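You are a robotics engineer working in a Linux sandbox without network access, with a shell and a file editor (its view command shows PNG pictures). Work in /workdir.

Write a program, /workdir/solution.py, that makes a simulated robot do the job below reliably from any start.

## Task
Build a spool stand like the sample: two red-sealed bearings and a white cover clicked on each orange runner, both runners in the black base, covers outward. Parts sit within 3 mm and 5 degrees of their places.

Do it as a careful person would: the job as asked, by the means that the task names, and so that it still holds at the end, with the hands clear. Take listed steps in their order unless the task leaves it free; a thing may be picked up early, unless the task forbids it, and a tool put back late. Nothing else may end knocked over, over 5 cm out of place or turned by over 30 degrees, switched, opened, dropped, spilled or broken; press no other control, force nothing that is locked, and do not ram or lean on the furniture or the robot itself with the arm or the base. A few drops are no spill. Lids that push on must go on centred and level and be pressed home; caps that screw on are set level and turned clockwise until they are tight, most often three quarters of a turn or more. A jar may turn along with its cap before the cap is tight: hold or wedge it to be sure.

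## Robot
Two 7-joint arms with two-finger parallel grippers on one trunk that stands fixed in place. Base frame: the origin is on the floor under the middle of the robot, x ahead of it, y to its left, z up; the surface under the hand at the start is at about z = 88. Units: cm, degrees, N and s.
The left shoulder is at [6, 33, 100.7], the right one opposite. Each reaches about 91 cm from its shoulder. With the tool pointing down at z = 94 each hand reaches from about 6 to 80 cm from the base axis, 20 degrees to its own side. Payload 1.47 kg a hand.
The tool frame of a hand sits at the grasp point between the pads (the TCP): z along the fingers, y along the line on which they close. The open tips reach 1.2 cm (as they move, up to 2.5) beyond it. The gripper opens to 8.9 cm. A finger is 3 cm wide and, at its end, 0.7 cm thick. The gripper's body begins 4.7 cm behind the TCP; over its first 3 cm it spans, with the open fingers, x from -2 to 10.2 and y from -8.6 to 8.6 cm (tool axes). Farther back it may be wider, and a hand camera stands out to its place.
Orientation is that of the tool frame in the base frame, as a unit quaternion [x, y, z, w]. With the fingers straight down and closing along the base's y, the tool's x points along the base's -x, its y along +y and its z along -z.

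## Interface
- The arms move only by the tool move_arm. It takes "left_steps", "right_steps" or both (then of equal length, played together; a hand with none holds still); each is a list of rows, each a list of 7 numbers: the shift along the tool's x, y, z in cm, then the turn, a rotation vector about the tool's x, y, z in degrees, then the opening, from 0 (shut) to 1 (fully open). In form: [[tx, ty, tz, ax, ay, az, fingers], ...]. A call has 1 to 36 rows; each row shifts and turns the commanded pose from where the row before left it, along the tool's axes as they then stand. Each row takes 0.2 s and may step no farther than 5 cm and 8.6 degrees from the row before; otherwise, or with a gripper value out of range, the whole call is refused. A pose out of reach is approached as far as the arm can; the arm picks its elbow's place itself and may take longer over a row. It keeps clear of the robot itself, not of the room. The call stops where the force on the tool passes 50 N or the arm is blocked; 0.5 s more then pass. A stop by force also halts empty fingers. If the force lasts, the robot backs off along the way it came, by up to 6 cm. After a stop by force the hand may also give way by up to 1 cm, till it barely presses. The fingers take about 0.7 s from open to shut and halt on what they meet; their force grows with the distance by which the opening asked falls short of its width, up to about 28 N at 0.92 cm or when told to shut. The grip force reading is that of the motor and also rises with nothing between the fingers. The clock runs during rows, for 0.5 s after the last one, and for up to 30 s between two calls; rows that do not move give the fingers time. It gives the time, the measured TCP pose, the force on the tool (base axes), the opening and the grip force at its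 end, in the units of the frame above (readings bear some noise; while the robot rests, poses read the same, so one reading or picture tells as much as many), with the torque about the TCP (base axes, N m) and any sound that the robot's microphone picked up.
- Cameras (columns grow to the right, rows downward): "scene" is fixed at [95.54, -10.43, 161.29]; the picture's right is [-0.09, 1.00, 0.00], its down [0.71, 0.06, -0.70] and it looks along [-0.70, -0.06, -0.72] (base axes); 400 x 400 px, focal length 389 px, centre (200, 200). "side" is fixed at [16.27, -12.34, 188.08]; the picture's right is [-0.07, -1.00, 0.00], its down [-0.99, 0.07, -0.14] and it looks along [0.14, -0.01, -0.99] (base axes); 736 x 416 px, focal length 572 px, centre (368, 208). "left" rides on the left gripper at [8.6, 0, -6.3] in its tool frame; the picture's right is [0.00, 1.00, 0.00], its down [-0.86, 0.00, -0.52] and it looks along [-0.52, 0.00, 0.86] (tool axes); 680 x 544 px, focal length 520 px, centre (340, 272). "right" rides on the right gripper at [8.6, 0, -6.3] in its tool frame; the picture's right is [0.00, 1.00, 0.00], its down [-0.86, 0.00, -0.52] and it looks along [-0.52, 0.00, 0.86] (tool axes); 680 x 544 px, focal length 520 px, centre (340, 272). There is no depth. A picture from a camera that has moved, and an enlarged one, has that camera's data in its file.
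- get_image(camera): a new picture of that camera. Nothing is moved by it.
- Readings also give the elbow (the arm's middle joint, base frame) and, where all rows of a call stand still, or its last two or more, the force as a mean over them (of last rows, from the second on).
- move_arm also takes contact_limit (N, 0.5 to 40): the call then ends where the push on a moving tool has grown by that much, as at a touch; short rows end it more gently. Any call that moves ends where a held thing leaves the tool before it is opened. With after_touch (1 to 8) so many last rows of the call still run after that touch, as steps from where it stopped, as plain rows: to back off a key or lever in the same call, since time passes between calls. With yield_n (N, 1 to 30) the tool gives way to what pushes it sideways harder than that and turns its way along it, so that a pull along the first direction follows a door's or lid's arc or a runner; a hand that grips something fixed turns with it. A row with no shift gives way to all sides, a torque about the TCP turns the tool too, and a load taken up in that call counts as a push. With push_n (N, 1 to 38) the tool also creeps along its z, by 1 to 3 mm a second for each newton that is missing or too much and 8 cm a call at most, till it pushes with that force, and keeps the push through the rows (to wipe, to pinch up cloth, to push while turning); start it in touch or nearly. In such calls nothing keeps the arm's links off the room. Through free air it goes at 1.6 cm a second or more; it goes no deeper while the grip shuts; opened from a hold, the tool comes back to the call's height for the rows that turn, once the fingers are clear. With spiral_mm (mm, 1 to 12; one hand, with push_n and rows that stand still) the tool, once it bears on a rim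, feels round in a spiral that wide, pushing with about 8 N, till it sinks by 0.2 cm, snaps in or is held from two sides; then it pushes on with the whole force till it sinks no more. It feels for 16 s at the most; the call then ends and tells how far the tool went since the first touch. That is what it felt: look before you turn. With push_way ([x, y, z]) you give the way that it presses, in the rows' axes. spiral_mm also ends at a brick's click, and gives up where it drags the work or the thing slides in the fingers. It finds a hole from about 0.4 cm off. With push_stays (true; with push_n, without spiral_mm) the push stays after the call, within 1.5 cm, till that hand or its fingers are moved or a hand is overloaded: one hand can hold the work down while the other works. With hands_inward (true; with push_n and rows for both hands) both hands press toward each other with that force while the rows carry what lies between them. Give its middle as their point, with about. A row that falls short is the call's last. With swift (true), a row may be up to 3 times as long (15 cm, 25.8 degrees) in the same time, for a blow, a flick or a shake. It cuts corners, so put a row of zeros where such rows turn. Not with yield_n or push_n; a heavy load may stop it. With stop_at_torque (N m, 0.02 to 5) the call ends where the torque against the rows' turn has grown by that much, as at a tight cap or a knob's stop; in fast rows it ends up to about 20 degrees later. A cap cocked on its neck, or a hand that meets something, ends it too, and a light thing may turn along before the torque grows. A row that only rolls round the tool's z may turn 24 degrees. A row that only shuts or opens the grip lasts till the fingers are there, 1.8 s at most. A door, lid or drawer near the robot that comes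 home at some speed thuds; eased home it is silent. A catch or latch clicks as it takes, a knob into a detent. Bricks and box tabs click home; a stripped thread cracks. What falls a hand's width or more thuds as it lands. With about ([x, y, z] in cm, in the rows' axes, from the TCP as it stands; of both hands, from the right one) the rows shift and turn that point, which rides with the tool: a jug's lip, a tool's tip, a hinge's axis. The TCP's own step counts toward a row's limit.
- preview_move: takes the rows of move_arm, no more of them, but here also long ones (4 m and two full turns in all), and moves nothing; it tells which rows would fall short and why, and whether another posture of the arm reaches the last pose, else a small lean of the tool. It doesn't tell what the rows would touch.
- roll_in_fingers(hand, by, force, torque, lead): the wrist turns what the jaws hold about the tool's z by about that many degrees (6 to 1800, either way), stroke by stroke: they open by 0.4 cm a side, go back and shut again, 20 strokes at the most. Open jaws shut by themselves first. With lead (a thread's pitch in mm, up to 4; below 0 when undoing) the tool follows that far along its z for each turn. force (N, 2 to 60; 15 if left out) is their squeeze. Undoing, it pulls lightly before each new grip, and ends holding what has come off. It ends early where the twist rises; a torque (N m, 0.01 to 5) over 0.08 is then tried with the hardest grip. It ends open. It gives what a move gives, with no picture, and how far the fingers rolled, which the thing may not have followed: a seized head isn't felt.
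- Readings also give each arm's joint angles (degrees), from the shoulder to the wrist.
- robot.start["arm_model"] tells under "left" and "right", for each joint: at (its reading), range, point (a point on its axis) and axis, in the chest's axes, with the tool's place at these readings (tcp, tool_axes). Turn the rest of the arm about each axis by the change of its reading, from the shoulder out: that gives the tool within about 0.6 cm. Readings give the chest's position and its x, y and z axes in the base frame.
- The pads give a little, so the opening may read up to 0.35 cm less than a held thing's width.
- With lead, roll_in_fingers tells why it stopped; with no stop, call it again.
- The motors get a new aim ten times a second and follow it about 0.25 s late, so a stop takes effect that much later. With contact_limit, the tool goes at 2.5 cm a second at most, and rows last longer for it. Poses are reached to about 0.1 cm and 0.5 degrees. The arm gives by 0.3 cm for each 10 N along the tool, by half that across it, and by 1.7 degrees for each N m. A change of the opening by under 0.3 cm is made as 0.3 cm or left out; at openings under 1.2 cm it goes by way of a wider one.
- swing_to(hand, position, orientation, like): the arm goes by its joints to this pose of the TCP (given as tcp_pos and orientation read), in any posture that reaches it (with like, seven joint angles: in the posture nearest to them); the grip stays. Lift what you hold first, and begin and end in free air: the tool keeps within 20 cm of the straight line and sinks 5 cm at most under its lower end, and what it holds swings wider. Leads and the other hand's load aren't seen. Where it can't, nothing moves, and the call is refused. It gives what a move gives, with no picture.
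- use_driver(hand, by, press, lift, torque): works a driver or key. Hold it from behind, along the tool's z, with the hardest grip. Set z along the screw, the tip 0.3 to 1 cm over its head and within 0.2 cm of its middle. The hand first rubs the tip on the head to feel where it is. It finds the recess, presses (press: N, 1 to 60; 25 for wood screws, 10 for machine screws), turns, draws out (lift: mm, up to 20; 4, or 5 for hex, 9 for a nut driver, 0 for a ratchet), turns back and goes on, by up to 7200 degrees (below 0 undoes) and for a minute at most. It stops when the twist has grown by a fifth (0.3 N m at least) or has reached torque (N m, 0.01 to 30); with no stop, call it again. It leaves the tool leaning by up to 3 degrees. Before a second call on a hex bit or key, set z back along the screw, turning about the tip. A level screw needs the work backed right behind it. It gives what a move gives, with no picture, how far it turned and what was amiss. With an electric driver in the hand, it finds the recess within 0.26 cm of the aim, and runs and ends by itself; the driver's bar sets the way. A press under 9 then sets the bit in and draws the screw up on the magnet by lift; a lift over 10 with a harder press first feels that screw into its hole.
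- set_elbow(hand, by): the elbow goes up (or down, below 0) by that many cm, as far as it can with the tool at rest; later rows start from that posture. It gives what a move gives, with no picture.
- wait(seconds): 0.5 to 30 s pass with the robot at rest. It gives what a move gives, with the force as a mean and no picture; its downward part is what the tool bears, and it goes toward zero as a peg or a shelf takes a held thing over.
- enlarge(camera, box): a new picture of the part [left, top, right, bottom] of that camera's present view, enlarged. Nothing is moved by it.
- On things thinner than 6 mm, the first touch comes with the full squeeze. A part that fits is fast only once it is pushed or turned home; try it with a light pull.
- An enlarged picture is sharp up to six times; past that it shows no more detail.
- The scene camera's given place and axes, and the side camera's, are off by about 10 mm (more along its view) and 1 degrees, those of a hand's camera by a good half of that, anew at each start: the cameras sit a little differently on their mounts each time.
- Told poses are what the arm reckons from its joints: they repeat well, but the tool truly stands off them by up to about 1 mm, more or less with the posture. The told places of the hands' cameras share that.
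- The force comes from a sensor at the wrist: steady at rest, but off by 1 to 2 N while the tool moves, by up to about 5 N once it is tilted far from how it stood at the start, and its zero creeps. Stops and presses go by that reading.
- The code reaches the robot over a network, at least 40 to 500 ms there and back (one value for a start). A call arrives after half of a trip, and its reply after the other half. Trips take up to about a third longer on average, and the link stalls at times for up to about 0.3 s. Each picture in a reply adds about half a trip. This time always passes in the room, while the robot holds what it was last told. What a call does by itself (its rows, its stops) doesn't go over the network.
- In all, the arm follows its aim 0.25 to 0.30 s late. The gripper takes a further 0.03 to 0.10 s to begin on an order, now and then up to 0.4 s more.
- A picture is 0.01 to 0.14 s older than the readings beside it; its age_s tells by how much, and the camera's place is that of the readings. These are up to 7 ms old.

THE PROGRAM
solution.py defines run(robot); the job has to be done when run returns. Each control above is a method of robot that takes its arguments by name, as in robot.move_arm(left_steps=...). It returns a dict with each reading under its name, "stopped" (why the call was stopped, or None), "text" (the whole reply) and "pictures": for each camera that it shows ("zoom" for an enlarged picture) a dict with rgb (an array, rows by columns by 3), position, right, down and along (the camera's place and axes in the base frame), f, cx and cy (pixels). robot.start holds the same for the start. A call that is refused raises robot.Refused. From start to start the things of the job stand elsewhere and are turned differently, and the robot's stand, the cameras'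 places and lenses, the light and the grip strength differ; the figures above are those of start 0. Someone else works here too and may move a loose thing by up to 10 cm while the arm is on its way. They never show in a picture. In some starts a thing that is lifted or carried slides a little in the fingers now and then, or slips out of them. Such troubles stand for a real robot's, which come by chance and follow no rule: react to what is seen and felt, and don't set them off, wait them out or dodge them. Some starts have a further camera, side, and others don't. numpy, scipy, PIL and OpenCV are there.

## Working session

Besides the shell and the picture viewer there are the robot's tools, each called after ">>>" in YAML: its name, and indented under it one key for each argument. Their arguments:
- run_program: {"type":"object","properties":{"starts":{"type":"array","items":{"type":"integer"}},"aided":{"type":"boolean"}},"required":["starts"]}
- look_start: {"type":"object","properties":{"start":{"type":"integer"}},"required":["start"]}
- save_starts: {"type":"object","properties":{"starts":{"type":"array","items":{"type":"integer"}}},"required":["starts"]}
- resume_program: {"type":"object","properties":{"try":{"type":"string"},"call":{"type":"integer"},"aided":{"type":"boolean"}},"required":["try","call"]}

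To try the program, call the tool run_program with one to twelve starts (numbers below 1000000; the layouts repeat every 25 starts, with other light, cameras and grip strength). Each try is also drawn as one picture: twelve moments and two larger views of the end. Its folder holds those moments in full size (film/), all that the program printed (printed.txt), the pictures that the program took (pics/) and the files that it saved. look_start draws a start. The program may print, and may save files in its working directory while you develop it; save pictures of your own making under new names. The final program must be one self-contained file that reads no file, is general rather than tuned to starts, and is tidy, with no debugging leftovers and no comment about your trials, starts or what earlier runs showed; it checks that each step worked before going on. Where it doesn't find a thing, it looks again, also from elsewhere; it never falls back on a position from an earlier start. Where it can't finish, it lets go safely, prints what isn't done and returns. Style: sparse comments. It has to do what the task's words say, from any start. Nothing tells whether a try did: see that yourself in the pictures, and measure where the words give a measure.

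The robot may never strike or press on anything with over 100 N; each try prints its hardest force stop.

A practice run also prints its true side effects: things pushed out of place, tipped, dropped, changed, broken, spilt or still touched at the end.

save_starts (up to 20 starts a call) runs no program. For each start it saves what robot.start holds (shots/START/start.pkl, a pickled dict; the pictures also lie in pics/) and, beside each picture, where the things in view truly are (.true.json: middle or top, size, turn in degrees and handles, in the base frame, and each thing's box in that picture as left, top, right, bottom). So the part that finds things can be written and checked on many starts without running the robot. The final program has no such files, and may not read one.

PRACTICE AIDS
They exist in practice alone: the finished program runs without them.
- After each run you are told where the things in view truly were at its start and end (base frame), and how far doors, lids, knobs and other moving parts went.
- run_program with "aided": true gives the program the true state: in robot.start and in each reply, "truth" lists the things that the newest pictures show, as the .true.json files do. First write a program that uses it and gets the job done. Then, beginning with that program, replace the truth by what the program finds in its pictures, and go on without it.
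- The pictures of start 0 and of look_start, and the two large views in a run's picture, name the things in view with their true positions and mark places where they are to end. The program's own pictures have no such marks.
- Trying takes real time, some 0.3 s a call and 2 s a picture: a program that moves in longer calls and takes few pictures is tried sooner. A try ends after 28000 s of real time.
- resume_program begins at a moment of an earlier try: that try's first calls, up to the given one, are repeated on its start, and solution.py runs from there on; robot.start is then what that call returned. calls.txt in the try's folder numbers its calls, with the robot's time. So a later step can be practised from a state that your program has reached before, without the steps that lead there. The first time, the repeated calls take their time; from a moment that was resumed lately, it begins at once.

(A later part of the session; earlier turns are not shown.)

>>> run_program:
  starts: [5012,5013,5014,5015,5016,5017,5018,5019,5020,5021]
  aided: true

```text
start 5012: the program ran to its end; ended at 857 s after 441 calls; force stops 1, the hardest at 50 N; side effects: none; picture: runs/028_start5012/film.png
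truly, at the start (base frame, cm): stand base middle [77.3, -16.0, 88.7], turned 125.0 degrees; runner middle [53.7, 10.1, 89.1], turned -75.0 degrees; red-sealed bearing middle [58.1, -6.7, 88.3], turned 3.0 degrees; red-sealed bearing middle [51.1, -5.9, 88.3], turned -178.0 degrees; runner middle [64.3, 5.0, 89.1], turned -116.0 degrees; red-sealed bearing middle [70.6, -32.1, 88.3], turned 117.0 degrees; red-sealed bearing middle [64.1, -5.9, 88.3], turned 72.0 degrees; runner cover middle [55.2, -15.8, 88.5], turned -169.0 degrees; runner cover middle [59.3, -30.1, 88.5], turned -114.0 degrees
truly, at the end (base frame, cm): stand base middle [65.4, -17.9, 88.7], turned 125.0 degrees; runner middle [67.1, -16.8, 90.8], turned 126.0 degrees; red-sealed bearing middle [64.7, -13.3, 92.4], turned 126.0 degrees; red-sealed bearing middle [69.6, -20.1, 92.4], turned -54.0 degrees; runner middle [63.7, -19.1, 90.8], turned -54.0 degrees; red-sealed bearing middle [61.2, -15.8, 92.4], turned 126.0 degrees; red-sealed bearing middle [66.1, -22.6, 92.4], turned 126.0 degrees; runner cover middle [67.9, -16.2, 91.3], turned 126.0 degrees; runner cover middle [62.9, -19.8, 91.3], turned -54.0 degrees
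truly, parts that move: printer door turns from 0 (shut) to 100 (open) degrees: 57.1 at the start, 57.1 to 57.1 on the way, 57.1 at the end; spares case latch slides from 0 (shut) to 26 (open) mm: 0 at the start, 0 to 0 on the way, 0 at the end; spares case lid turns from 0 (shut) to 96 (open) degrees: -0 at the start, -0 to -0 on the way, -0 at the end; lamp key slides from 0 (shut) to 2 (open) mm: -0 at the start, -0 to -0 on the way, -0 at the end; black screwdriver trigger slides from 0 (shut) to 5 (open) mm: -0 at the start, -0 to -0 on the way, -0 at the end
Setback: a bearing slipped out of the right hand.
Setback: a bearing slipped out of the right hand.
Setback: a bearing slipped out of the left hand.
JUDGE [[0.08, 0.04], [0.1, 0.13], [0.11, 0.06, 0.13, 0.07]]
calls 440 cpu 143 overhang -0.2

start 5013: the program ran to its end; ended at 1094 s after 616 calls; force stops 0; side effects: none; picture: runs/028_start5013/film.png
truly, at the start (base frame, cm): stand base middle [69.2, -8.4, 88.7], turned -59.0 degrees; runner middle [52.8, 10.7, 89.1], turned -50.0 degrees; red-sealed bearing middle [58.3, -7.3, 88.3], turned -62.0 degrees; red-sealed bearing middle [57.3, -0.7, 88.3], turned 63.0 degrees; runner middle [66.6, 7.2, 89.1], turned -48.0 degrees; red-sealed bearing middle [55.4, -14.7, 88.3], turned -50.0 degrees; red-sealed bearing middle [49.3, -9.8, 88.3], turned -150.0 degrees; runner cover middle [55.9, -23.6, 88.5], turned -91.0 degrees; runner cover middle [69.4, -23.0, 88.5], turned 8.0 degrees
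truly, at the end (base frame, cm): stand base middle [69.2, -8.4, 88.7], turned -59.0 degrees; runner middle [53.0, 10.9, 89.1], turned -49.0 degrees; red-sealed bearing middle [57.0, 8.8, 89.2], turned -101.0 degrees; red-sealed bearing middle [51.5, 15.2, 89.2], turned -38.0 degrees; runner middle [54.2, 0.6, 89.1], turned -21.0 degrees; red-sealed bearing middle [52.7, 3.5, 89.5], turned -2.0 degrees; red-sealed bearing middle [50.8, 3.7, 89.2], turned -60.0 degrees; runner cover middle [53.5, 11.3, 90.2], turned -49.0 degrees; runner cover middle [69.4, -23.0, 88.5], turned 8.0 degrees; sample stand middle [62.6, -38.0, 90.8], turned -139.0 degrees
truly, parts that move: spares case lid turns from 0 (shut) to 96 (open) degrees: -0 at the start, -0 to -0 on the way, -0 at the end; printer door turns from 0 (shut) to 100 (open) degrees: 57.1 at the start, 57.1 to 57.1 on the way, 57.1 at the end; spares case latch slides from 0 (shut) to 26 (open) mm: 0 at the start, 0 to 0 on the way, 0 at the end
Setback: a bearing slipped out of the left hand.
Setback: a bearing slipped out of the left hand.
Setback: a bearing slipped out of the left hand.
Setback: a bearing cannot be found.
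Setback: a bearing cannot be found.
Setback: the bearing is out of reach.
Setback: a bearing cannot be found.
Setback: the right hand met something on its way.
Setback: a bearing cannot be found.
Setback: a bearing cannot be found.
Setback: a bearing cannot be found.
Setback: the bearing is out of reach.
Setback: a bearing cannot be found.
Setback: a bearing cannot be found.
Setback: a bearing cannot be found.
Setback: a bearing cannot be found.
Not finished, as the work no longer gets on: 1 bearing(s) not mounted, 1 cover(s) not mounted, 2 runner(s) not mounted.
JUDGE [[25.01, 16.71], [25.0, 13.61], [17.13, 25.35, 15.9, 17.59]]
calls 615 cpu 157 overhang -1.7

start 5014: the program ran to its end; ended at 728 s after 374 calls; force stops 0; side effects: none; picture: runs/028_start5014/film.png
truly, at the start (base frame, cm): stand base middle [59.1, -8.2, 88.7], turned -3.0 degrees; runner middle [37.0, -0.7, 89.1], turned -104.0 degrees; red-sealed bearing middle [29.9, 12.1, 88.3], turned -54.0 degrees; red-sealed bearing middle [42.2, -31.0, 88.3], turned -40.0 degrees; runner middle [47.9, 0.7, 89.1], turned -81.0 degrees; red-sealed bearing middle [44.8, -18.9, 88.3], turned 104.0 degrees; red-sealed bearing middle [49.6, -9.5, 88.3], turned 141.0 degrees; runner cover middle [32.9, -28.3, 88.5], turned 99.0 degrees; runner cover middle [57.1, -21.3, 88.5], turned 39.0 degrees; spares case latch middle [60.6, 22.0, 96.5], slid to 0.0 (shut 0.0, open 2.6); spares case lid middle [66.6, 17.7, 97.7], turned to -0.0 degrees (shut 0.0, open 96.0); sample stand middle [50.4, -38.4, 90.8], turned -90.0 degrees; spares case middle [66.4, 17.9, 92.4], turned -125.0 degrees; printer door middle [79.3, 2.9, 105.3], turned to 57.1 degrees (shut 0.0, open 100.0);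 printed pulley middle [69.5, -26.2, 88.5], turned -90.0 degrees; printed pulley middle [71.0, -22.0, 88.5], turned -90.0 degrees
truly, at the end (base frame, cm): stand base middle [59.1, -8.2, 88.7], turned -3.0 degrees; runner middle [37.2, -0.6, 89.1], turned -104.0 degrees; red-sealed bearing middle [39.8, 3.1, 89.2], turned -60.0 degrees; red-sealed bearing middle [49.5, 3.4, 89.5], turned 151.0 degrees; runner middle [48.0, 0.7, 89.1], turned -81.0 degrees; red-sealed bearing middle [49.0, 5.1, 89.2], turned 43.0 degrees; red-sealed bearing middle [37.8, -5.1, 89.2], turned -139.0 degrees; runner cover middle [37.7, -0.7, 90.2], turned -104.0 degrees; runner cover middle [57.1, -21.3, 88.5], turned 39.0 degrees; blue plug middle [34.7, 49.9, 88.5], turned -90.0 degrees; sample stand middle [50.4, -38.4, 90.8], turned -90.0 degrees; spares case latch middle [60.6, 22.0, 96.5], slid to 0.0 (shut 0.0, open 2.6); spares case lid middle [66.6, 17.7, 97.7], turned to -0.0 degrees (shut 0.0, open 96.0)
truly, parts that move: spares case latch slides from 0 (shut) to 26 (open) mm: 0 at the start, 0 to 0 on the way, 0 at the end; spares case lid turns from 0 (shut) to 96 (open) degrees: -0 at the start, -0 to -0 on the way, -0 at the end; printer door turns from 0 (shut) to 100 (open) degrees: 57.1 at the start, 57.1 to 57.1 on the way, 57.1 at the end
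Setback: the left hand missed a bearing.
Setback: a bearing slipped out of the right hand.
Setback: a bearing slipped out of the right hand.
Setback: the runner is out of reach.
Setback: a bearing cannot be found.
Setback: the bearing is out of reach.
Setback: the bearing is out of reach.
Setback: the bearing is out of reach.
Setback: the bearing is out of reach.
Setback: the bearing is out of reach.
Setback: the bearing is out of reach.
Setback: the bearing is out of reach.
Setback: the bearing is out of reach.
Setback: the bearing is out of reach.
Setback: the bearing is out of reach.
Setback: the bearing is out of reach.
Not finished, as the work no longer gets on: 1 bearing(s) not mounted, 1 cover(s) not mounted, 2 runner(s) not mounted.
JUDGE [[22.76, 13.24], [22.04, 10.56], [17.93, 11.15, 12.89, 17.52]]
calls 373 cpu 161 overhang 1.0

start 5015: the program ran to its end; ended at 947 s after 456 calls; force stops 1, the hardest at 50 N; side effects: none; picture: runs/028_start5015/film.png
truly, at the start (base frame, cm): stand base middle [71.0, -17.6, 88.7], turned -25.0 degrees; runner middle [49.3, -2.0, 89.1], turned 116.0 degrees; red-sealed bearing middle [57.1, -9.7, 88.3], turned -14.0 degrees; red-sealed bearing middle [51.4, -20.6, 88.3], turned 94.0 degrees; runner middle [59.6, 0.4, 89.1], turned -87.0 degrees; red-sealed bearing middle [65.4, -7.0, 88.3], turned 28.0 degrees; red-sealed bearing middle [66.5, -31.3, 88.3], turned 120.0 degrees; runner cover middle [50.4, -33.6, 88.5], turned -103.0 degrees; runner cover middle [60.8, -32.7, 88.5], turned -93.0 degrees
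truly, at the end (base frame, cm): stand base middle [65.3, -18.1, 88.7], turned -24.0 degrees; runner middle [66.2, -16.2, 90.8], turned 156.0 degrees; red-sealed bearing middle [60.6, -18.4, 92.4], turned 156.0 degrees; red-sealed bearing middle [62.4, -14.4, 92.4], turned 156.0 degrees; runner middle [64.5, -19.9, 90.8], turned -24.0 degrees; red-sealed bearing middle [70.0, -17.8, 92.4], turned 156.0 degrees; red-sealed bearing middle [68.3, -21.7, 92.4], turned 156.0 degrees; runner cover middle [66.6, -15.2, 91.3], turned 156.0 degrees; runner cover middle [64.1, -20.9, 91.3], turned -24.0 degrees; blue plug middle [49.7, 39.9, 88.5], turned -90.0 degrees; sample stand middle [64.3, -50.6, 90.8], turned -130.0 degrees
truly, parts that move: printer door turns from 0 (shut) to 100 (open) degrees: 57.1 at the start, 57.1 to 57.1 on the way, 57.1 at the end; spares case latch slides from 0 (shut) to 26 (open) mm: 0 at the start, 0 to 0 on the way, 0 at the end; spares case lid turns from 0 (shut) to 96 (open) degrees: -0 at the start, -0 to -0 on the way, -0 at the end; black screwdriver trigger slides from 0 (shut) to 5 (open) mm: -0 at the start, -0 to -0 on the way, -0 at the end
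Setback: a bearing slipped out of the right hand.
Setback: a bearing slipped out of the right hand.
Setback: a bearing has moved.
Setback: a bearing slipped out of the right hand.
Setback: a base slipped out of the right hand.
JUDGE [[0.08, 0.09], [0.09, 0.08], [0.08, 0.09, 0.08, 0.1]]
calls 455 cpu 151 overhang 0.0

start 5016: the program ran to its end; ended at 1336 s after 719 calls; force stops 0; side effects: none; picture: runs/028_start5016/film.png
truly, at the start (base frame, cm): stand base middle [55.4, -5.8, 88.7], turned -178.0 degrees; runner middle [35.0, 7.5, 89.1], turned 51.0 degrees; red-sealed bearing middle [44.9, -3.9, 88.3], turned -177.0 degrees; red-sealed bearing middle [39.2, -7.9, 88.3], turned 49.0 degrees; runner middle [47.4, 15.2, 89.1], turned -79.0 degrees; red-sealed bearing middle [37.9, -17.2, 88.3], turned -8.0 degrees; red-sealed bearing middle [33.4, -10.6, 88.3], turned 29.0 degrees; runner cover middle [40.5, -26.7, 88.5], turned -93.0 degrees; runner cover middle [49.1, -17.8, 88.5], turned 122.0 degrees; spares case latch middle [60.6, 22.0, 96.5], slid to 0.0 (shut 0.0, open 2.6); spares case lid middle [66.6, 17.7, 97.7], turned to -0.0 degrees (shut 0.0, open 96.0); spares case middle [66.4, 17.9, 92.4], turned -125.0 degrees; sample stand middle [42.6, -41.6, 90.8], turned -129.0 degrees; printer door middle [79.3, 2.9, 105.3], turned to 57.1 degrees (shut 0.0, open 100.0); printed pulley middle [69.5, -26.2, 88.5], turned -90.0 degrees
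truly, at the end (base frame, cm): stand base middle [55.4, -5.8, 88.7], turned -178.0 degrees; runner middle [35.1, 7.7, 89.1], turned 52.0 degrees; red-sealed bearing middle [31.1, 5.5, 89.2], turned -177.0 degrees; red-sealed bearing middle [36.4, 12.0, 89.2], turned 92.0 degrees; runner middle [43.0, 14.1, 89.1], turned -49.0 degrees; red-sealed bearing middle [30.4, -17.3, 88.3], turned -9.0 degrees; red-sealed bearing middle [45.3, 14.8, 89.9], turned -85.0 degrees; runner cover middle [40.5, -26.7, 88.5], turned -93.0 degrees; runner cover middle [34.6, 8.0, 90.2], turned 52.0 degrees; sample stand middle [42.6, -41.6, 90.8], turned -129.0 degrees; blue plug middle [34.7, 49.9, 88.5], turned -90.0 degrees; spares case latch middle [60.6, 22.0, 96.5], slid to 0.0 (shut 0.0, open 2.6); spares case lid middle [66.6, 17.7, 97.7], turned to -0.0 degrees (shut 0.0, open 96.0)
truly, parts that move: spares case latch slides from 0 (shut) to 26 (open) mm: 0 at the start, 0 to 0 on the way, 0 at the end; spares case lid turns from 0 (shut) to 96 (open) degrees: -0 at the start, -0 to -0 on the way, -0 at the end; printer door turns from 0 (shut) to 100 (open) degrees: 57.1 at the start, 57.1 to 57.1 on the way, 57.1 at the end; black screwdriver trigger slides from 0 (shut) to 5 (open) mm: -0 at the start, -0 to -0 on the way, -0 at the end; bit case lid turns from 0 (shut) to 110 (open) degrees: -0 at the start, -0 to -0 on the way, -0 at the end
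Setback: a bearing slipped out of the left hand.
Setback: a bearing cannot be found.
Setback: a bearing cannot be found.
Setback: a bearing cannot be found.
Setback: a bearing cannot be found.
Setback: a bearing cannot be found.
Setback: the right hand has no room for its arm.
Setback: the right hand has no room for its arm.
Setback: the right hand has no room for its arm.
Setback: a bearing cannot be found.
Setback: a bearing cannot be found.
Setback: a bearing cannot be found.
Setback: a bearing cannot be found.
Setback: a bearing cannot be found.
Setback: a bearing cannot be found.
Setback: a bearing cannot be found.
Setback: a bearing cannot be found.
Not finished, as the work no longer gets on: 2 bearing(s) not mounted, 1 cover(s) not mounted, 2 runner(s) not mounted.
JUDGE [[23.3, 21.76], [23.46, 23.32], [22.31, 21.83, 23.18, 19.65]]
calls 718 cpu 135 overhang 1.1

start 5017: the program ran to its end; ended at 876 s after 442 calls; force stops 0; side effects: none; picture: runs/028_start5017/film.png
truly, at the start (base frame, cm): stand base middle [45.7, -5.3, 88.7], turned -87.0 degrees; runner middle [34.2, 10.8, 89.1], turned -149.0 degrees; red-sealed bearing middle [57.3, -1.4, 88.3], turned 60.0 degrees; red-sealed bearing middle [50.7, 4.2, 88.3], turned 42.0 degrees; runner middle [48.6, 15.2, 89.1], turned -86.0 degrees; red-sealed bearing middle [32.0, -21.3, 88.3], turned 166.0 degrees; red-sealed bearing middle [33.8, -12.5, 88.3], turned -54.0 degrees; runner cover middle [40.4, -22.4, 88.5], turned 179.0 degrees; runner cover middle [56.8, -21.5, 88.5], turned 164.0 degrees; spares case latch middle [60.6, 22.0, 96.5], slid to 0.0 (shut 0.0, open 2.6); sample stand middle [47.6, -37.4, 90.8], turned -99.0 degrees; spares case lid middle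 [66.6, 17.7, 97.7], turned to -0.0 degrees (shut 0.0, open 96.0); spares case middle [66.4, 17.9, 92.4], turned -125.0 degrees; printer door middle [79.3, 2.9, 105.3], turned to 57.1 degrees (shut 0.0, open 100.0)
truly, at the end (base frame, cm): stand base middle [45.9, -5.2, 88.7], turned -87.0 degrees; runner middle [43.8, -5.3, 90.8], turned -87.0 degrees; red-sealed bearing middle [48.3, -9.3, 92.4], turned -87.0 degrees; red-sealed bearing middle [43.9, -9.5, 92.4], turned -87.0 degrees; runner middle [48.0, -5.1, 90.8], turned 93.0 degrees; red-sealed bearing middle [47.9, -0.9, 92.4], turned 93.0 degrees; red-sealed bearing middle [43.5, -1.1, 92.4], turned 93.0 degrees; runner cover middle [49.0, -5.1, 91.3], turned 93.0 degrees; runner cover middle [42.7, -5.4, 91.3], turned -87.0 degrees; sample stand middle [47.6, -37.4, 90.8], turned -99.0 degrees; spares case latch middle [60.6, 22.0, 96.5], slid to 0.0 (shut 0.0, open 2.6); spares case lid middle [66.6, 17.7, 97.7], turned to -0.0 degrees (shut 0.0, open 96.0)
truly, parts that move: spares case latch slides from 0 (shut) to 26 (open) mm: 0 at the start, 0 to 0 on the way, 0 at the end; spares case lid turns from 0 (shut) to 96 (open) degrees: -0 at the start, -0 to -0 on the way, -0 at the end; printer door turns from 0 (shut) to 100 (open) degrees: 57.1 at the start, 57.1 to 57.1 on the way, 57.1 at the end; upper lamp neck turns from -25 (shut) to 25 (open) degrees: 0 at the start, 0 to 0 on the way, 0 at the end; lamp key slides from 0 (shut) to 2 (open) mm: -0 at the start, -0 to -0 on the way, -0 at the end; black screwdriver trigger slides from 0 (shut) to 5 (open) mm: -0 at the start, -0 to -0 on the way, -0 at the end
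Setback: a bearing slipped out of the right hand.
Setback: a bearing slipped out of the left hand.
Setback: a bearing slipped out of the left hand.
Setback: a cover slipped out of the right hand.
JUDGE [[0.06, 0.06], [0.07, 0.12], [0.06, 0.09, 0.09, 0.06]]
calls 441 cpu 194 overhang -0.4

start 5018: the program ran to its end; ended at 761 s after 405 calls; force stops 0; side effects: none; picture: runs/028_start5018/film.png
truly, at the start (base frame, cm): stand base middle [47.6, -10.5, 88.7], turned 89.0 degrees; runner middle [33.7, 5.9, 89.1], turned -95.0 degrees; red-sealed bearing middle [63.5, -6.9, 88.3], turned 51.0 degrees; red-sealed bearing middle [37.1, 17.0, 88.3], turned 127.0 degrees; runner middle [49.6, 7.5, 89.1], turned -91.0 degrees; red-sealed bearing middle [42.8, 2.5, 88.3], turned 47.0 degrees; red-sealed bearing middle [56.4, -6.6, 88.3], turned -179.0 degrees; runner cover middle [37.7, -20.9, 88.5], turned 83.0 degrees; runner cover middle [50.5, -26.5, 88.5], turned -63.0 degrees; spares case latch middle [60.6, 22.0, 96.5], slid to 0.0 (shut 0.0, open 2.6); spares case lid middle [66.6, 17.7, 97.7], turned to -0.0 degrees (shut 0.0, open 96.0); sample stand middle [49.9, -41.6, 90.8], turned -130.0 degrees; spares case middle [66.4, 17.9, 92.4], turned -125.0 degrees; printer door middle [79.3, 2.9, 105.3], turned to 57.1 degrees (shut 0.0, open 100.0)
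truly, at the end (base frame, cm): stand base middle [47.6, -10.5, 88.7], turned 89.0 degrees; runner middle [33.8, 14.6, 89.1], turned -89.0 degrees; red-sealed bearing middle [63.5, -6.9, 88.3], turned 51.0 degrees; red-sealed bearing middle [39.1, 23.9, 88.3], turned 79.0 degrees; runner middle [49.6, 7.5, 89.1], turned -91.0 degrees; red-sealed bearing middle [32.4, 10.9, 89.0], turned 139.0 degrees; red-sealed bearing middle [56.4, -6.6, 88.3], turned -179.0 degrees; runner cover middle [37.7, -20.9, 88.5], turned 83.0 degrees; runner cover middle [50.5, -26.5, 88.5], turned -63.0 degrees; sample stand middle [49.9, -41.6, 90.8], turned -130.0 degrees; spares case latch middle [60.6, 22.0, 96.5], slid to 0.0 (shut 0.0, open 2.6); spares case lid middle [66.6, 17.7, 97.7], turned to -0.0 degrees (shut 0.0, open 96.0)
truly, parts that move: spares case latch slides from 0 (shut) to 26 (open) mm: 0 at the start, 0 to 0 on the way, 0 at the end; spares case lid turns from 0 (shut) to 96 (open) degrees: -0 at the start, -0 to -0 on the way, -0 at the end; printer door turns from 0 (shut) to 100 (open) degrees: 57.1 at the start, 57.1 to 57.1 on the way, 57.1 at the end
Setback: a bearing slipped out of the right hand.
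Setback: a bearing slipped out of the left hand.
Setback: a bearing slipped out of the left hand.
Setback: a bearing has moved.
Not finished, as the work no longer gets on: 4 bearing(s) not mounted, 2 cover(s) not mounted, 2 runner(s) not mounted.
JUDGE [[27.73, 18.11], [12.79, 16.2], [14.3, 31.1, 21.87, 7.78]]
calls 404 cpu 132 overhang -0.3

start 5019: the program ran to its end; ended at 732 s after 398 calls; force stops 0; side effects: none; picture: runs/028_start5019/film.png
truly, at the start (base frame, cm): stand base middle [54.1, -12.5, 88.7], turned 8.0 degrees; runner middle [34.7, 20.4, 89.1], turned 120.0 degrees; red-sealed bearing middle [48.9, 1.9, 88.3], turned 128.0 degrees; red-sealed bearing middle [32.8, -8.5, 88.3], turned -9.0 degrees; runner middle [49.0, 12.1, 89.1], turned -99.0 degrees; red-sealed bearing middle [37.1, -3.2, 88.3], turned 149.0 degrees; red-sealed bearing middle [41.3, 2.4, 88.3], turned -110.0 degrees; runner cover middle [36.0, -18.3, 88.5], turned -90.0 degrees; runner cover middle [51.9, -22.6, 88.5], turned 172.0 degrees; spares case latch middle [60.6, 22.0, 96.5], slid to 0.0 (shut 0.0, open 2.6); sample stand middle [46.3, -40.7, 90.8], turned -111.0 degrees; spares case lid middle [66.6, 17.7, 97.7], turned to -0.0 degrees (shut 0.0, open 96.0); spares case middle [66.4, 17.9, 92.4], turned -125.0 degrees; printer door middle [79.3, 2.9, 105.3], turned to 57.1 degrees (shut 0.0, open 100.0)
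truly, at the end (base frame, cm): stand base middle [54.2, -12.3, 88.7], turned 7.0 degrees; runner middle [53.9, -10.3, 90.8], turned -173.0 degrees; red-sealed bearing middle [58.6, -13.9, 92.4], turned 7.0 degrees; red-sealed bearing middle [50.3, -15.0, 92.4], turned -173.0 degrees; runner middle [54.4, -14.3, 90.8], turned 7.0 degrees; red-sealed bearing middle [49.7, -10.7, 92.4], turned 7.0 degrees; red-sealed bearing middle [58.1, -9.7, 92.4], turned 7.0 degrees; runner cover middle [53.8, -9.2, 91.3], turned -173.0 degrees; runner cover middle [54.6, -15.4, 91.3], turned 7.0 degrees; sample stand middle [46.3, -40.7, 90.8], turned -111.0 degrees; blue plug middle [34.6, 49.9, 88.5], turned -90.0 degrees; spares case latch middle [60.6, 22.0, 96.5], slid to 0.0 (shut 0.0, open 2.6); spares case lid middle [66.6, 17.7, 97.7], turned to -0.0 degrees (shut 0.0, open 96.0)
truly, parts that move: spares case latch slides from 0 (shut) to 26 (open) mm: 0 at the start, 0 to 0 on the way, 0 at the end; spares case lid turns from 0 (shut) to 96 (open) degrees: -0 at the start, -0 to -0 on the way, -0 at the end; printer door turns from 0 (shut) to 100 (open) degrees: 57.1 at the start, 57.1 to 57.1 on the way, 57.1 at the end
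Setback: a bearing slipped out of the left hand.
Setback: a bearing slipped out of the left hand.
JUDGE [[0.07, 0.07], [0.05, 0.05], [0.07, 0.08, 0.08, 0.07]]
calls 397 cpu 148 overhang 0.3

start 5020: the program ran to its end; ended at 807 s after 399 calls; force stops 0; side effects: none; picture: runs/028_start5020/film.png
truly, at the start (base frame, cm): stand base middle [70.2, -13.6, 88.7], turned -139.0 degrees; runner middle [51.9, 22.5, 89.1], turned -28.0 degrees; red-sealed bearing middle [60.6, -2.0, 88.3], turned -63.0 degrees; red-sealed bearing middle [51.8, 4.1, 88.3], turned 118.0 degrees; runner middle [60.4, 9.1, 89.1], turned -72.0 degrees; red-sealed bearing middle [54.9, -2.5, 88.3], turned 76.0 degrees; red-sealed bearing middle [67.1, -26.1, 88.3], turned -46.0 degrees; runner cover middle [50.4, -26.2, 88.5], turned -83.0 degrees; runner cover middle [57.0, -23.7, 88.5], turned -86.0 degrees; sample stand middle [53.2, -41.2, 90.8], turned -130.0 degrees
truly, at the end (base frame, cm): stand base middle [65.2, -18.0, 88.7], turned -139.0 degrees; runner middle [63.9, -16.5, 90.8], turned -139.0 degrees; red-sealed bearing middle [63.6, -22.4, 92.4], turned 41.0 degrees; red-sealed bearing middle [67.0, -13.6, 92.4], turned -139.0 degrees; runner middle [66.6, -19.5, 90.8], turned 41.0 degrees; red-sealed bearing middle [60.6, -19.1, 92.4], turned 41.0 degrees; red-sealed bearing middle [69.9, -16.8, 92.4], turned 41.0 degrees; runner cover middle [67.3, -20.3, 91.3], turned 41.0 degrees; runner cover middle [63.2, -15.7, 91.3], turned -139.0 degrees; sample stand middle [53.2, -41.2, 90.8], turned -130.0 degrees
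truly, parts that move: upper lamp neck turns from -25 (shut) to 25 (open) degrees: 0 at the start, 0 to 0 on the way, 0 at the end; lower lamp neck turns from -60 (shut) to 60 (open) degrees: 0 at the start, 0 to 0 on the way, 0 at the end; spares case latch slides from 0 (shut) to 26 (open) mm: 0 at the start, 0 to 0 on the way, 0 at the end; spares case lid turns from 0 (shut) to 96 (open) degrees: -0 at the start, -0 to -0 on the way, -0 at the end; printer door turns from 0 (shut) to 100 (open) degrees: 57.1 at the start, 57.1 to 57.1 on the way, 57.1 at the end; right belt tension knob turns from 0 (shut) to 180 (open) degrees: 180 at the start, 180 to 180 on the way, 180 at the end; lamp key slides from 0 (shut) to 2 (open) mm: -0 at the start, -0 to -0 on the way, -0 at the end; black screwdriver trigger slides from 0 (shut) to 5 (open) mm: -0 at the start, -0 to -0 on the way, -0 at the end
Setback: a bearing slipped out of the left hand.
Setback: a bearing slipped out of the left hand.
Setback: a bearing slipped out of the left hand.
JUDGE [[0.07, 0.08], [0.09, 0.07], [0.18, 0.06, 0.07, 0.13]]
calls 398 cpu 159 overhang -0.5

start 5021: the program ran to its end; ended at 998 s after 489 calls; force stops 0; side effects: ss bearing on the floor; picture: runs/028_start5021/film.png
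truly, at the start (base frame, cm): stand base middle [81.3, -6.0, 88.7], turned 104.0 degrees; runner middle [55.7, 11.1, 89.1], turned 81.0 degrees; red-sealed bearing middle [54.0, -20.7, 88.3], turned -108.0 degrees; red-sealed bearing middle [51.2, -6.3, 88.3], turned 175.0 degrees; runner middle [64.7, 8.2, 89.1], turned -80.0 degrees; red-sealed bearing middle [65.1, -6.0, 88.3], turned -57.0 degrees; red-sealed bearing middle [68.9, -14.6, 88.3], turned -18.0 degrees; runner cover middle [57.8, -14.3, 88.5], turned -175.0 degrees; runner cover middle [65.4, -24.2, 88.5], turned 170.0 degrees; sample stand middle [61.1, -38.2, 90.8], turned -98.0 degrees
truly, at the end (base frame, cm): stand base middle [81.3, -6.0, 88.7], turned 104.0 degrees; runner middle [53.0, 5.8, 89.1], turned 80.0 degrees; red-sealed bearing middle [54.0, -20.7, 88.3], turned -108.0 degrees; red-sealed bearing middle [50.6, 2.0, 89.2], turned -159.0 degrees; runner middle [64.7, 8.2, 89.1], turned -80.0 degrees; red-sealed bearing middle [-22.2, 64.3, 0.3], turned -34.0 degrees; red-sealed bearing middle [68.9, -14.6, 88.3], turned -18.0 degrees; runner cover middle [57.8, -14.3, 88.5], turned -175.0 degrees; runner cover middle [65.4, -24.2, 88.5], turned 170.0 degrees; blue plug middle [54.7, 49.9, 88.5], turned -90.0 degrees; sample stand middle [61.1, -38.2, 90.8], turned -98.0 degrees
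truly, parts that move: spares case latch slides from 0 (shut) to 26 (open) mm: 0 at the start, 0 to 0 on the way, 0 at the end; spares case lid turns from 0 (shut) to 96 (open) degrees: -0 at the start, -0 to -0 on the way, -0 at the end; printer door turns from 0 (shut) to 100 (open) degrees: 57.1 at the start, 57.1 to 57.1 on the way, 57.1 at the end
Setback: a bearing slipped out of the right hand.
Setback: a bearing slipped out of the right hand.
Setback: a bearing cannot be found.
Setback: a bearing cannot be found.
Setback: a bearing cannot be found.
Setback: a bearing cannot be found.
Setback: a bearing cannot be found.
Setback: a bearing cannot be found.
Setback: a bearing cannot be found.
Setback: a bearing cannot be found.
Setback: a bearing cannot be found.
Setback: a bearing cannot be found.
Setback: a bearing cannot be found.
Setback: a bearing cannot be found.
Setback: a bearing cannot be found.
Setback: a bearing cannot be found.
Setback: a bearing cannot be found.
Setback: a bearing cannot be found.
Not finished, as the work no longer gets on: 3 bearing(s) not mounted, 2 cover(s) not mounted, 2 runner(s) not mounted.
JUDGE [[29.09, 20.79], [22.02, 21.88], [28.41, 28.14, 146.5, 12.71]]
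calls 488 cpu 96 overhang -0.1
```

```bash
cd /workdir; cat lg.sh; ls runs/028_start5013 | head -20; grep -nE "^>|Setback|FORCED" runs/028_start5013/log.txt | awk -F: '$1>200' | cut -c1-150 | tail -75
```

```text
#!/bin/bash
# lg.sh run pattern before after [occurrence]
f=$(ls -d /workdir/runs/$1*/ | tail -1)log.txt
n=$(grep -n -- "$2" $f | sed -n "${5:-1}p" | cut -d: -f1)
sed -n "$((n>$3?n-$3:1)),$((n+$4))p" $f | sed 's/move_ //; s/  */ /g; s/; the commanded.*//; s/ F\[[-0-1., ]*\]//' | cut -c1-${W:-160}
calls.txt
film
film.png
fit0048.jpg
fit0055.jpg
fit0056.jpg
fit0058.jpg
fit0064.jpg
fit0067.jpg
fit0074.jpg
fit0075.jpg
fit0077.jpg
fit0083.jpg
fit0086.jpg
fit0094.jpg
fit0095.jpg
fit0097.jpg
fit0103.jpg
fit0105.jpg
fit0112.jpg
253:> pick R bearing(55.90,-0.87,90.02 y-3.7 t16.9) grip(w2.20 lean0 x-0.6)
262:> put_aside R
263:> put_down R (63.00,6.00,88.06 y44.4 t0.0)
269:> find bearing(63.00,6.00,88.06 y44.4 t0.0)
271:> search L bearing(63.00,6.00,88.06 y44.4 t0.0)
278:> pick L bearing(63.08,6.00,87.96 y4.0 t0.0) grip(w2.20 lean0 x0.0)
286:> mount L runner(54.54,-1.43,88.01 y-17.0 t0.0) axle 1 
302:> pick L bearing(55.37,-14.69,88.00 y0.0 t0.0) grip(w2.20 lean0 x0.0)
316:FORCED on runner [-3.15  3.23] ['axle 1']
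320:Setback: a bearing slipped out of the left hand.
321:> find bearing(52.40,2.54,88.00 y50.4 t0.0)
323:> search L bearing(52.40,2.54,88.00 y50.4 t0.0)
330:> bring_near R  runner(54.48,-1.40,88.00 y-16.7 t0.0)
338:> slide_free bearing(52.56,2.33,88.10 y9.7 t0.0)
339:> drag L bearing(52.56,2.33,88.10 y9.7 t0.0) 
349:> find bearing(54.56,4.93,88.13 y9.7 t0.0)
351:> search L bearing(54.56,4.93,88.13 y9.7 t0.0)
353:> bring_near R  runner(54.48,-1.40,88.00 y-16.7 t0.0)
361:> slide_free bearing(52.79,2.38,87.97 y0.0 t0.0)
362:> drag R runner(54.48,-1.40,88.00 y-16.7 t0.0) 
371:> find bearing(52.79,2.38,87.97 y0.0 t0.0)
372:> search L bearing(52.79,2.38,87.97 y0.0 t0.0)
380:Setback: a bearing cannot be found.
382:> find bearing(52.79,2.38,87.97 y0.0 t0.0)
383:> search L bearing(52.79,2.38,87.97 y0.0 t0.0)
395:Setback: a bearing cannot be found.
397:> find bearing(52.79,2.38,87.97 y0.0 t0.0)
398:> search L bearing(52.79,2.38,87.97 y0.0 t0.0)
409:> search L bearing(53.95,5.56,87.65 y-1.5 t23.7)
416:> bring_near R  runner(53.64,-0.30,87.99 y-21.1 t0.0)
424:> slide_free bearing(52.19,4.13,87.99 y17.7 t0.0)
425:> drag L bearing(52.19,4.13,87.99 y17.7 t0.0) 
426:Setback: the bearing is out of reach.
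428:> bring_near R  runner(53.64,-0.30,87.99 y-21.1 t0.0)
436:> slide_free bearing(52.19,4.13,87.99 y17.7 t0.0)
437:> drag L runner(53.64,-0.30,87.99 y-21.1 t0.0) 
445:> find bearing(52.19,4.13,87.99 y17.7 t0.0)
447:> search L bearing(52.19,4.13,87.99 y17.7 t0.0)
454:Setback: a bearing cannot be found.
456:> find bearing(52.19,4.13,87.99 y17.7 t0.0)
457:> search L bearing(52.19,4.13,87.99 y17.7 t0.0)
473:> straighten bearing(50.69,3.86,88.75 y-175.1 t0.9)
474:> pick R bearing(50.69,3.86,88.75 y-175.1 t0.9) grip(w2.20 lean0 x-0.0)
486:Setback: the right hand met something on its way.
489:> find bearing(50.76,3.81,89.06 y-173.5 t0.5)
490:> search L bearing(50.76,3.81,89.06 y-173.5 t0.5)
502:Setback: a bearing cannot be found.
504:> find bearing(50.76,3.81,89.06 y-173.5 t0.5)
505:> search L bearing(50.76,3.81,89.06 y-173.5 t0.5)
517:Setback: a bearing cannot be found.
520:> find bearing(50.76,3.81,89.06 y-173.5 t0.5)
521:> search L bearing(50.76,3.81,89.06 y-173.5 t0.5)
532:Setback: a bearing cannot be found.
534:> find bearing(50.76,3.81,89.06 y-173.5 t0.5)
535:> search L bearing(50.76,3.81,89.06 y-173.5 t0.5)
546:> search L bearing(53.80,4.27,87.75 y1.7 t21.6)
553:> bring_near R  runner(53.63,-0.39,87.88 y-21.0 t0.0)
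562:> slide_free bearing(52.37,4.16,87.99 y0.0 t0.0)
563:> drag L bearing(52.37,4.16,87.99 y0.0 t0.0) 
564:Setback: the bearing is out of reach.
566:> bring_near R  runner(53.63,-0.39,87.88 y-21.0 t0.0)
574:> slide_free bearing(52.37,4.16,87.99 y0.0 t0.0)
575:> drag L runner(53.63,-0.39,87.88 y-21.0 t0.0) 
583:> find bearing(52.37,4.16,87.99 y0.0 t0.0)
585:> search L bearing(52.37,4.16,87.99 y0.0 t0.0)
592:Setback: a bearing cannot be found.
596:> find bearing(52.37,4.16,87.99 y0.0 t0.0)
597:> search L bearing(52.37,4.16,87.99 y0.0 t0.0)
609:Setback: a bearing cannot be found.
612:> find bearing(52.37,4.16,87.99 y0.0 t0.0)
613:> search L bearing(52.37,4.16,87.99 y0.0 t0.0)
624:Setback: a bearing cannot be found.
626:> find bearing(52.37,4.16,87.99 y0.0 t0.0)
627:> search L bearing(52.37,4.16,87.99 y0.0 t0.0)
638:Setback: a bearing cannot be found.
```

```bash
cd /workdir; cat src/d_table.py; sed -n '/^def detect(/,$p' src/b_vision.py
```

```text
# ---------------------------------------------------------------- room on the table

@functools.lru_cache(maxsize=64)
def hand_points(opening):
    """Points on the underside of the hand (tool frame), and the room that each should have around it."""
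    inner, tip = opening / 2, tip_reach(opening)
    fingers = [(x, side * (inner + out), z) for side in (-1, 1) for x in np.linspace(-1.5, 1.5, 7)
               for out, z in ((0.1, tip), (0.7, tip), (1.3, tip - 1.9), (1.6, tip - 4.5))]
    body = [(x, y, z) for x in (-2.5, 2.5) for y in np.linspace(-inner - 4.4, inner + 4.4, 7) for z in (-4.5, -8)]
    camera = [(x, y, z) for x in (5, 8, 10.8) for y in (-3, 0, 3) for z in (-4.6, -8)]
    wrist = [(x, y, z) for x, y in circle((0, 0), 6.5, 10) for z in (-11, -16, -22)]
    points = np.array(fingers + body + camera + wrist)
    return points, np.arange(len(points)) >= len(fingers)


def footprint(points, spacing):
    """Points along the outline that these points have from above."""
    hull = cv2.convexHull(np.float32(points[:, :2]))[:, 0]
    return along_curve(hull, hull, spacing)[0]


class Floorplan:
    """Heights over the table top. Space counts as free only where wood has been seen through it."""

    CORNER, CELL, CELLS, TALL = np.array([5.0, -70.0]), 0.25, (420, 520), 12

    def __init__(self):
        self.coarse = np.full((self.CELLS[0] // 4, self.CELLS[1] // 4), self.TALL, np.float32)
        self.edge = None

    def height(self, point):
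        cell = np.floor(point[:2] - self.CORNER).astype(int)
        return self.coarse[tuple(np.clip(cell, 0, np.array(self.coarse.shape) - 1))]

    def carve(self, view, shapes, table):
        def disc(radius):
            return cv2.getStructuringElement(cv2.MORPH_ELLIPSE, (2 * radius + 1,) * 2)

        free = np.uint8((view.likeness['wood'] > 0.5) & view.lit)
        free = cv2.morphologyEx(free, cv2.MORPH_OPEN, disc(4))
        for shape in shapes:
            free |= cv2.dilate(np.uint8(view.mask(shape)), disc(5))
        free = cv2.erode(cv2.dilate(free, disc(6)), disc(9))
        spots = self.CORNER + np.indices(self.coarse.shape).reshape(2, -1).T + 0.5
        for height in range(self.TALL):
            pixels = view.project(level(spots, table + height))
            seen = (view.inside(pixels, 3) & (view.sample(free, pixels) > 0)).reshape(self.coarse.shape)
            self.coarse[seen] = np.minimum(self.coarse[seen], height)
        wood = ndimage.binary_opening(self.coarse == 0, np.ones((3, 9)))
        if wood.any():
            self.edge = self.CORNER[0] + np.percentile(wood.argmax(0)[wood.any(0)], 25)


class Relief:
    """The floor plan with these shapes standing on it."""

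    def __init__(self, plan, shapes):
        self.plan = plan
        self.heights = np.kron(plan.coarse, np.ones((4, 4), np.float32))
        x, y = np.indices(plan.CELLS) * plan.CELL + plan.CORNER[:, None, None]
        self.heights[(self.heights == plan.TALL) & ((x > plan.edge + 40) | (abs(y) > 46))] = 40
        front = int((plan.edge + 2 - plan.CORNER[0]) / plan.CELL)
        self.heights[:front] = 0
        for _, points in sorted((solid for shape in shapes for solid in shape.solids), key=lambda s: s[1][:, 2].max()):
            outline = np.int32(np.column_stack(self.cells(points))[:, ::-1])
            cv2.fillConvexPoly(self.heights, cv2.convexHull(outline.copy()), float(points[:, 2].max() - TABLE))
        self.widened = [cv2.dilate(self.heights, cv2.getStructuringElement(cv2.MORPH_ELLIPSE, (size, size)))
                        for size in (1, 3, 7, 11, 27)]
        bare = self.heights == 0
        bare[:front] = False
        self.distances = ndimage.distance_transform_edt(bare) * plan.CELL

    def cells(self, points):
        cells = np.floor((np.asarray(points)[..., :2] - self.plan.CORNER) / self.plan.CELL).astype(int)
        return tuple(np.moveaxis(np.clip(cells, 0, np.array(self.plan.CELLS) - 1), -1, 0))

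    def room(self, points):
        """Distance from each point to the nearest thing or to the table's edge."""
        return self.distances[self.cells(points)]

    def buried(self, points, widening, above=0.0):
        heights = self.widened[widening][self.cells(points)]
        return (points[:, 2] - TABLE < heights + above) & ((heights > 0) | (points[:, 2] < TABLE - 0.3))

    def crowding(self, tool, opening):
        """0 where the hand has ample room, above 10 where it may touch something."""
        points, bulky = hand_points(opening)
        points = apply(tool, points)
        fingers, body = points[~bulky], points[bulky]
        hits = np.count_nonzero(self.buried(points, 0)) + np.count_nonzero(body[:, 2] < TABLE + 1)
        return ((10 + hits if hits else 0) + 2 * self.buried(fingers, 1).any() + 0.5 * self.buried(fingers, 2).any()
                + 2 * self.buried(body, 3, 0.5).any() + 0.7 * self.buried(body, 4, 0.5).any())

    def passable(self, way, opening, carried):
        points = np.vstack([hand_points(opening)[0], carried])
        return not self.buried(np.vstack([apply(tool, points) for tool in way]), 2, 0.8).any()

    def free_poses(self, part, gap, yaws):
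        """Poses at which the part, resting as it does now, keeps this gap to everything else."""
        centre = shift(*-part.centre[:2]) @ part.pose
        outline = footprint(apply(centre, part.shape.points), 1.2)
        outline = level(np.vstack([outline, outline / 2]), 0)
        spots = np.argwhere(self.distances[::8, ::8] > gap) * 8 * self.plan.CELL + self.plan.CORNER
        for yaw in yaws:
            fits = self.room(spots[:, None] + apply(turn(z=yaw), outline)[:, :2]).min(1) > gap
            turned = turn(z=yaw) @ centre
            yield from (shift(*spot) @ turned for spot in spots[fits])


# ---------------------------------------------------------------- grips

FINGER_GAP = 0.04


class Grip:
    """A way to take a resting part: `tool` is the hand's pose in the part's frame."""

    def __init__(self, part, spot, yaw, width, lean=0, cost=0.0):
        self.width, self.lean, self.cost = width, lean, cost + abs(lean) / 12
        self.opening = min(width + 1.1, FULL_OPENING)
        # Leaning fingers meet the part near their lower corner.
        along = 1.3 * np.clip(lean / 20, -1, 1)
        rise = (1.5 - abs(along)) * np.sin(np.radians(abs(lean))) - 0.08 * bool(lean)
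        self.tool = (inv(part.pose) @ shift(*spot) @ shift(z=rise) @ turn(z=yaw) @ DOWN @ turn(y=lean)
                     @ shift(along, 0, -tip_reach(width)))


def grips_across(part, places, leans):
    """Grips across a long part, at these distances from its middle."""
    yaw, floor = heading(part.pose[:3, 0]), part.shape.lowest(part.pose)
    floor = max(floor, TABLE) if part.askew else floor
    flat = shift(*part.pose[:2, 3], floor) @ turn(z=yaw)
    solids = [points for _, points in part.shape.at(inv(flat) @ part.pose).solids]
    depths = (5.2,) if part.kind == 'base' else (2.6, 2.0, 1.4) if part.askew else (2.6,)
    for x, depth in itertools.product(places, depths):
        between = np.vstack([s for s in solids if s[:, 0].min() < x + 1.4 and s[:, 0].max() > x - 1.4])
        low, high = between.min(0), between.max(0)
        spot = apply(flat, (x, (low[1] + high[1]) / 2, max(FINGER_GAP, high[2] - depth)))
        for flip, lean in itertools.product((0, 180), leans):
            yield Grip(part, spot, yaw + flip, high[1] - low[1], lean, abs(x) / 4 + depths[0] - depth)


def grips_for(part, leans=(0,)):
    if part.kind == 'bearing':
        spot = part.centre + (0, 0, FINGER_GAP - BEARING_HEIGHT / 2)
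        ways = [(lean, 0) for lean in leans] + [(0, aside) for aside in (-1, 1) if part.askew]
        return [Grip(part, apply(shift(*spot) @ turn(z=yaw), (aside, 0, 0)), yaw, 2 * BEARING_RADIUS, lean,
                     abs(aside) + 5 * abs(turn(z=yaw)[:3, 1] @ part.pose[:3, 2]))
                for yaw in range(0, 360, 15) for lean, aside in ways]
    places = (0, -1, 1) if part.kind == 'runner' else (0, -1.2, 1.2, -2.6, 2.6)
    grips = list(grips_across(part, (*places, -4.2, 4.2) if part.askew else places, leans))
    if part.kind == 'runner' and not part.mounted and part.pose[2, 2] > 0.99:
        block = apply(part.pose, (0, 1.0, PLATE + 0.12))
        grips += [Grip(part, block, heading(part.pose[:3, 1]) + flip, 5.16, lean, 1.0)
                  for flip in (0, 180) for lean in leans]
    return grips


def end_grips(part):
    return list(grips_across(part, (-4.2, 4.2), (0,)))


def edge_grip(x, flip, thickness=THICKNESS):
    """The hand's pose on a runner or cover, from its upper edge and across its thickness."""
    return shift(x, 3.6 if thickness > PLATE else 4.85, thickness / 2) @ turn(x=90) @ turn(z=flip)


def cheapest(options, enough=np.inf, most=500):
    """The option of least cost. Each is (first estimate, function giving what comes on top, choice)."""
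    best, least = None, enough
    for estimate, rest, choice in sorted(options, key=lambda option: option[0])[:most]:
        if estimate >= least:
            break
        cost = estimate + rest()
        if cost < least:
            best, least = choice, cost
    return best, least


def detect(view, part, table, freedom=ON_TABLE, rest=np.eye(4), known=()):
    """Fits of all things in the picture that look like this part lying on the table."""
    shape, found = part.shape, []
    lying = apply(rest, shape.points)
    low, high = lying.min(0), lying.max(0)
    middle, length = (low + high) / 2, high[0] - low[0]
    for pixels in blobs(view, part.colours, known):
        spots = view.on_plane(pixels, table + 0.75 * (high[2] - low[2]))[:, :2]
        spread, directions = np.linalg.eigh(np.cov(spots.T))
        if not 0.55 * length < np.sqrt(12 * spread[1]) < 1.3 * length:
            continue
        yaw = heading(directions[:, 1])
        guesses = [shift(*spots.mean(0), table) @ turn(z=yaw) @ shift(-middle[0], -middle[1], -low[2]) @ rest
                   for yaw in {'bearing': (0,), 'base': (yaw,)}.get(part.kind, (yaw, yaw + 180))]
        fit = best_fit(view, shape, guesses, part.limited(freedom), search=part.search)
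        if part.kind == 'bearing' and part.fallen and fit.score < 0.9:
            fit = best_fit(view, shape, guesses + tilted_bearings(view, pixels, table), freedom, search=part.search)
        if fit.convincing(0.85 - 0.25 * view.share_seen(shape, fit.pose)):
            found.append(fit)
    return found


def detect_loose(view, table, freedom):
    return [(kind, fit) for kind in SHAPES for fit in detect(view, Part(kind), table, freedom)
            if kind == 'bearing' or fit.stands_alone()]


def grouped(fits, scatter):
    """Sorts fits from one view after another by the thing that they show."""
    groups = []
    for fit in fits:
        gaps = [norm((last.pose - fit.pose)[:2, 3]) if last.shape is fit.shape else np.inf for *_, last in groups]
        if min(gaps, default=np.inf) < scatter:
            groups[np.argmin(gaps)].append(fit)
        else:
            groups.append([fit])
    return groups


def camera_correction(groups, table):
    """The camera's offset on its mount, from fits of resting parts seen from several sides."""
    def misses(values):
        result = []
        for fits, (x, y, yaw) in zip(groups, values[6:].reshape(-1, 3)):
            pose = shift(x, y, table - fits[0].pose[2, 3]) @ fits[0].pose @ turn(z=yaw)
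            for fit in fits:
                flip = turn(z=180 * (pose[:3, 0] @ fit.pose[:3, 0] < 0))
                pixels = fit.view.project(apply(pose @ flip, fit.points), fit.view.told @ twist(values[:6]))
                result.append(np.sum((pixels - fit.targets) * fit.normals, 1))
        return np.concatenate(result + [0.1 * values])

    solved = least_squares(misses, np.zeros(6 + 3 * len(groups)), loss='soft_l1')
    return twist(solved.x[:6]), np.percentile(abs(solved.fun), 90)


def shows_right_face(view, part, pose):
    """An open runner's outline fits from both sides, but only its back is smooth."""
    if part.kind != 'runner' or 'cover' in part.mounted or not part.fallen:
        return True
    grid = np.array(list(itertools.product(np.linspace(-3.2, 3.2, 65), np.linspace(0.7, 2.9, 23), [PLATE / 2])))
    light = view.sample(view.channels[0], view.project(apply(pose, grid))).reshape(65, -1)
    fine, coarse = (ndimage.gaussian_filter(light, blur, mode='nearest') for blur in (1, 3.2))
    return (np.percentile(abs(fine - coarse), 90) > 0.015) == (apply(inv(pose), view.pose[:3, 3])[2] > 0)


def with_true_face(view, pose):
    """A cover's outline is the same from both sides; only the rib tells which face is up."""
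    flipped = pose @ shift(z=PLATE) @ turn(y=180)
    up, down = (pose, flipped) if pose[2, 2] > 0 else (flipped, pose)
    grid = np.array(list(itertools.product(np.linspace(-1.9, 1.9, 21), np.arange(1.55, 2.8, 0.05), [PLATE + RIB / 3])))
    light = view.sample(view.channels[1], view.project(apply(up, grid))).reshape(21, -1)
    profile = np.median(light - ndimage.gaussian_filter1d(light, 5, axis=1, mode='nearest'), 0)
    return up if np.ptp(profile[3:-3]) > 0.04 else down
```

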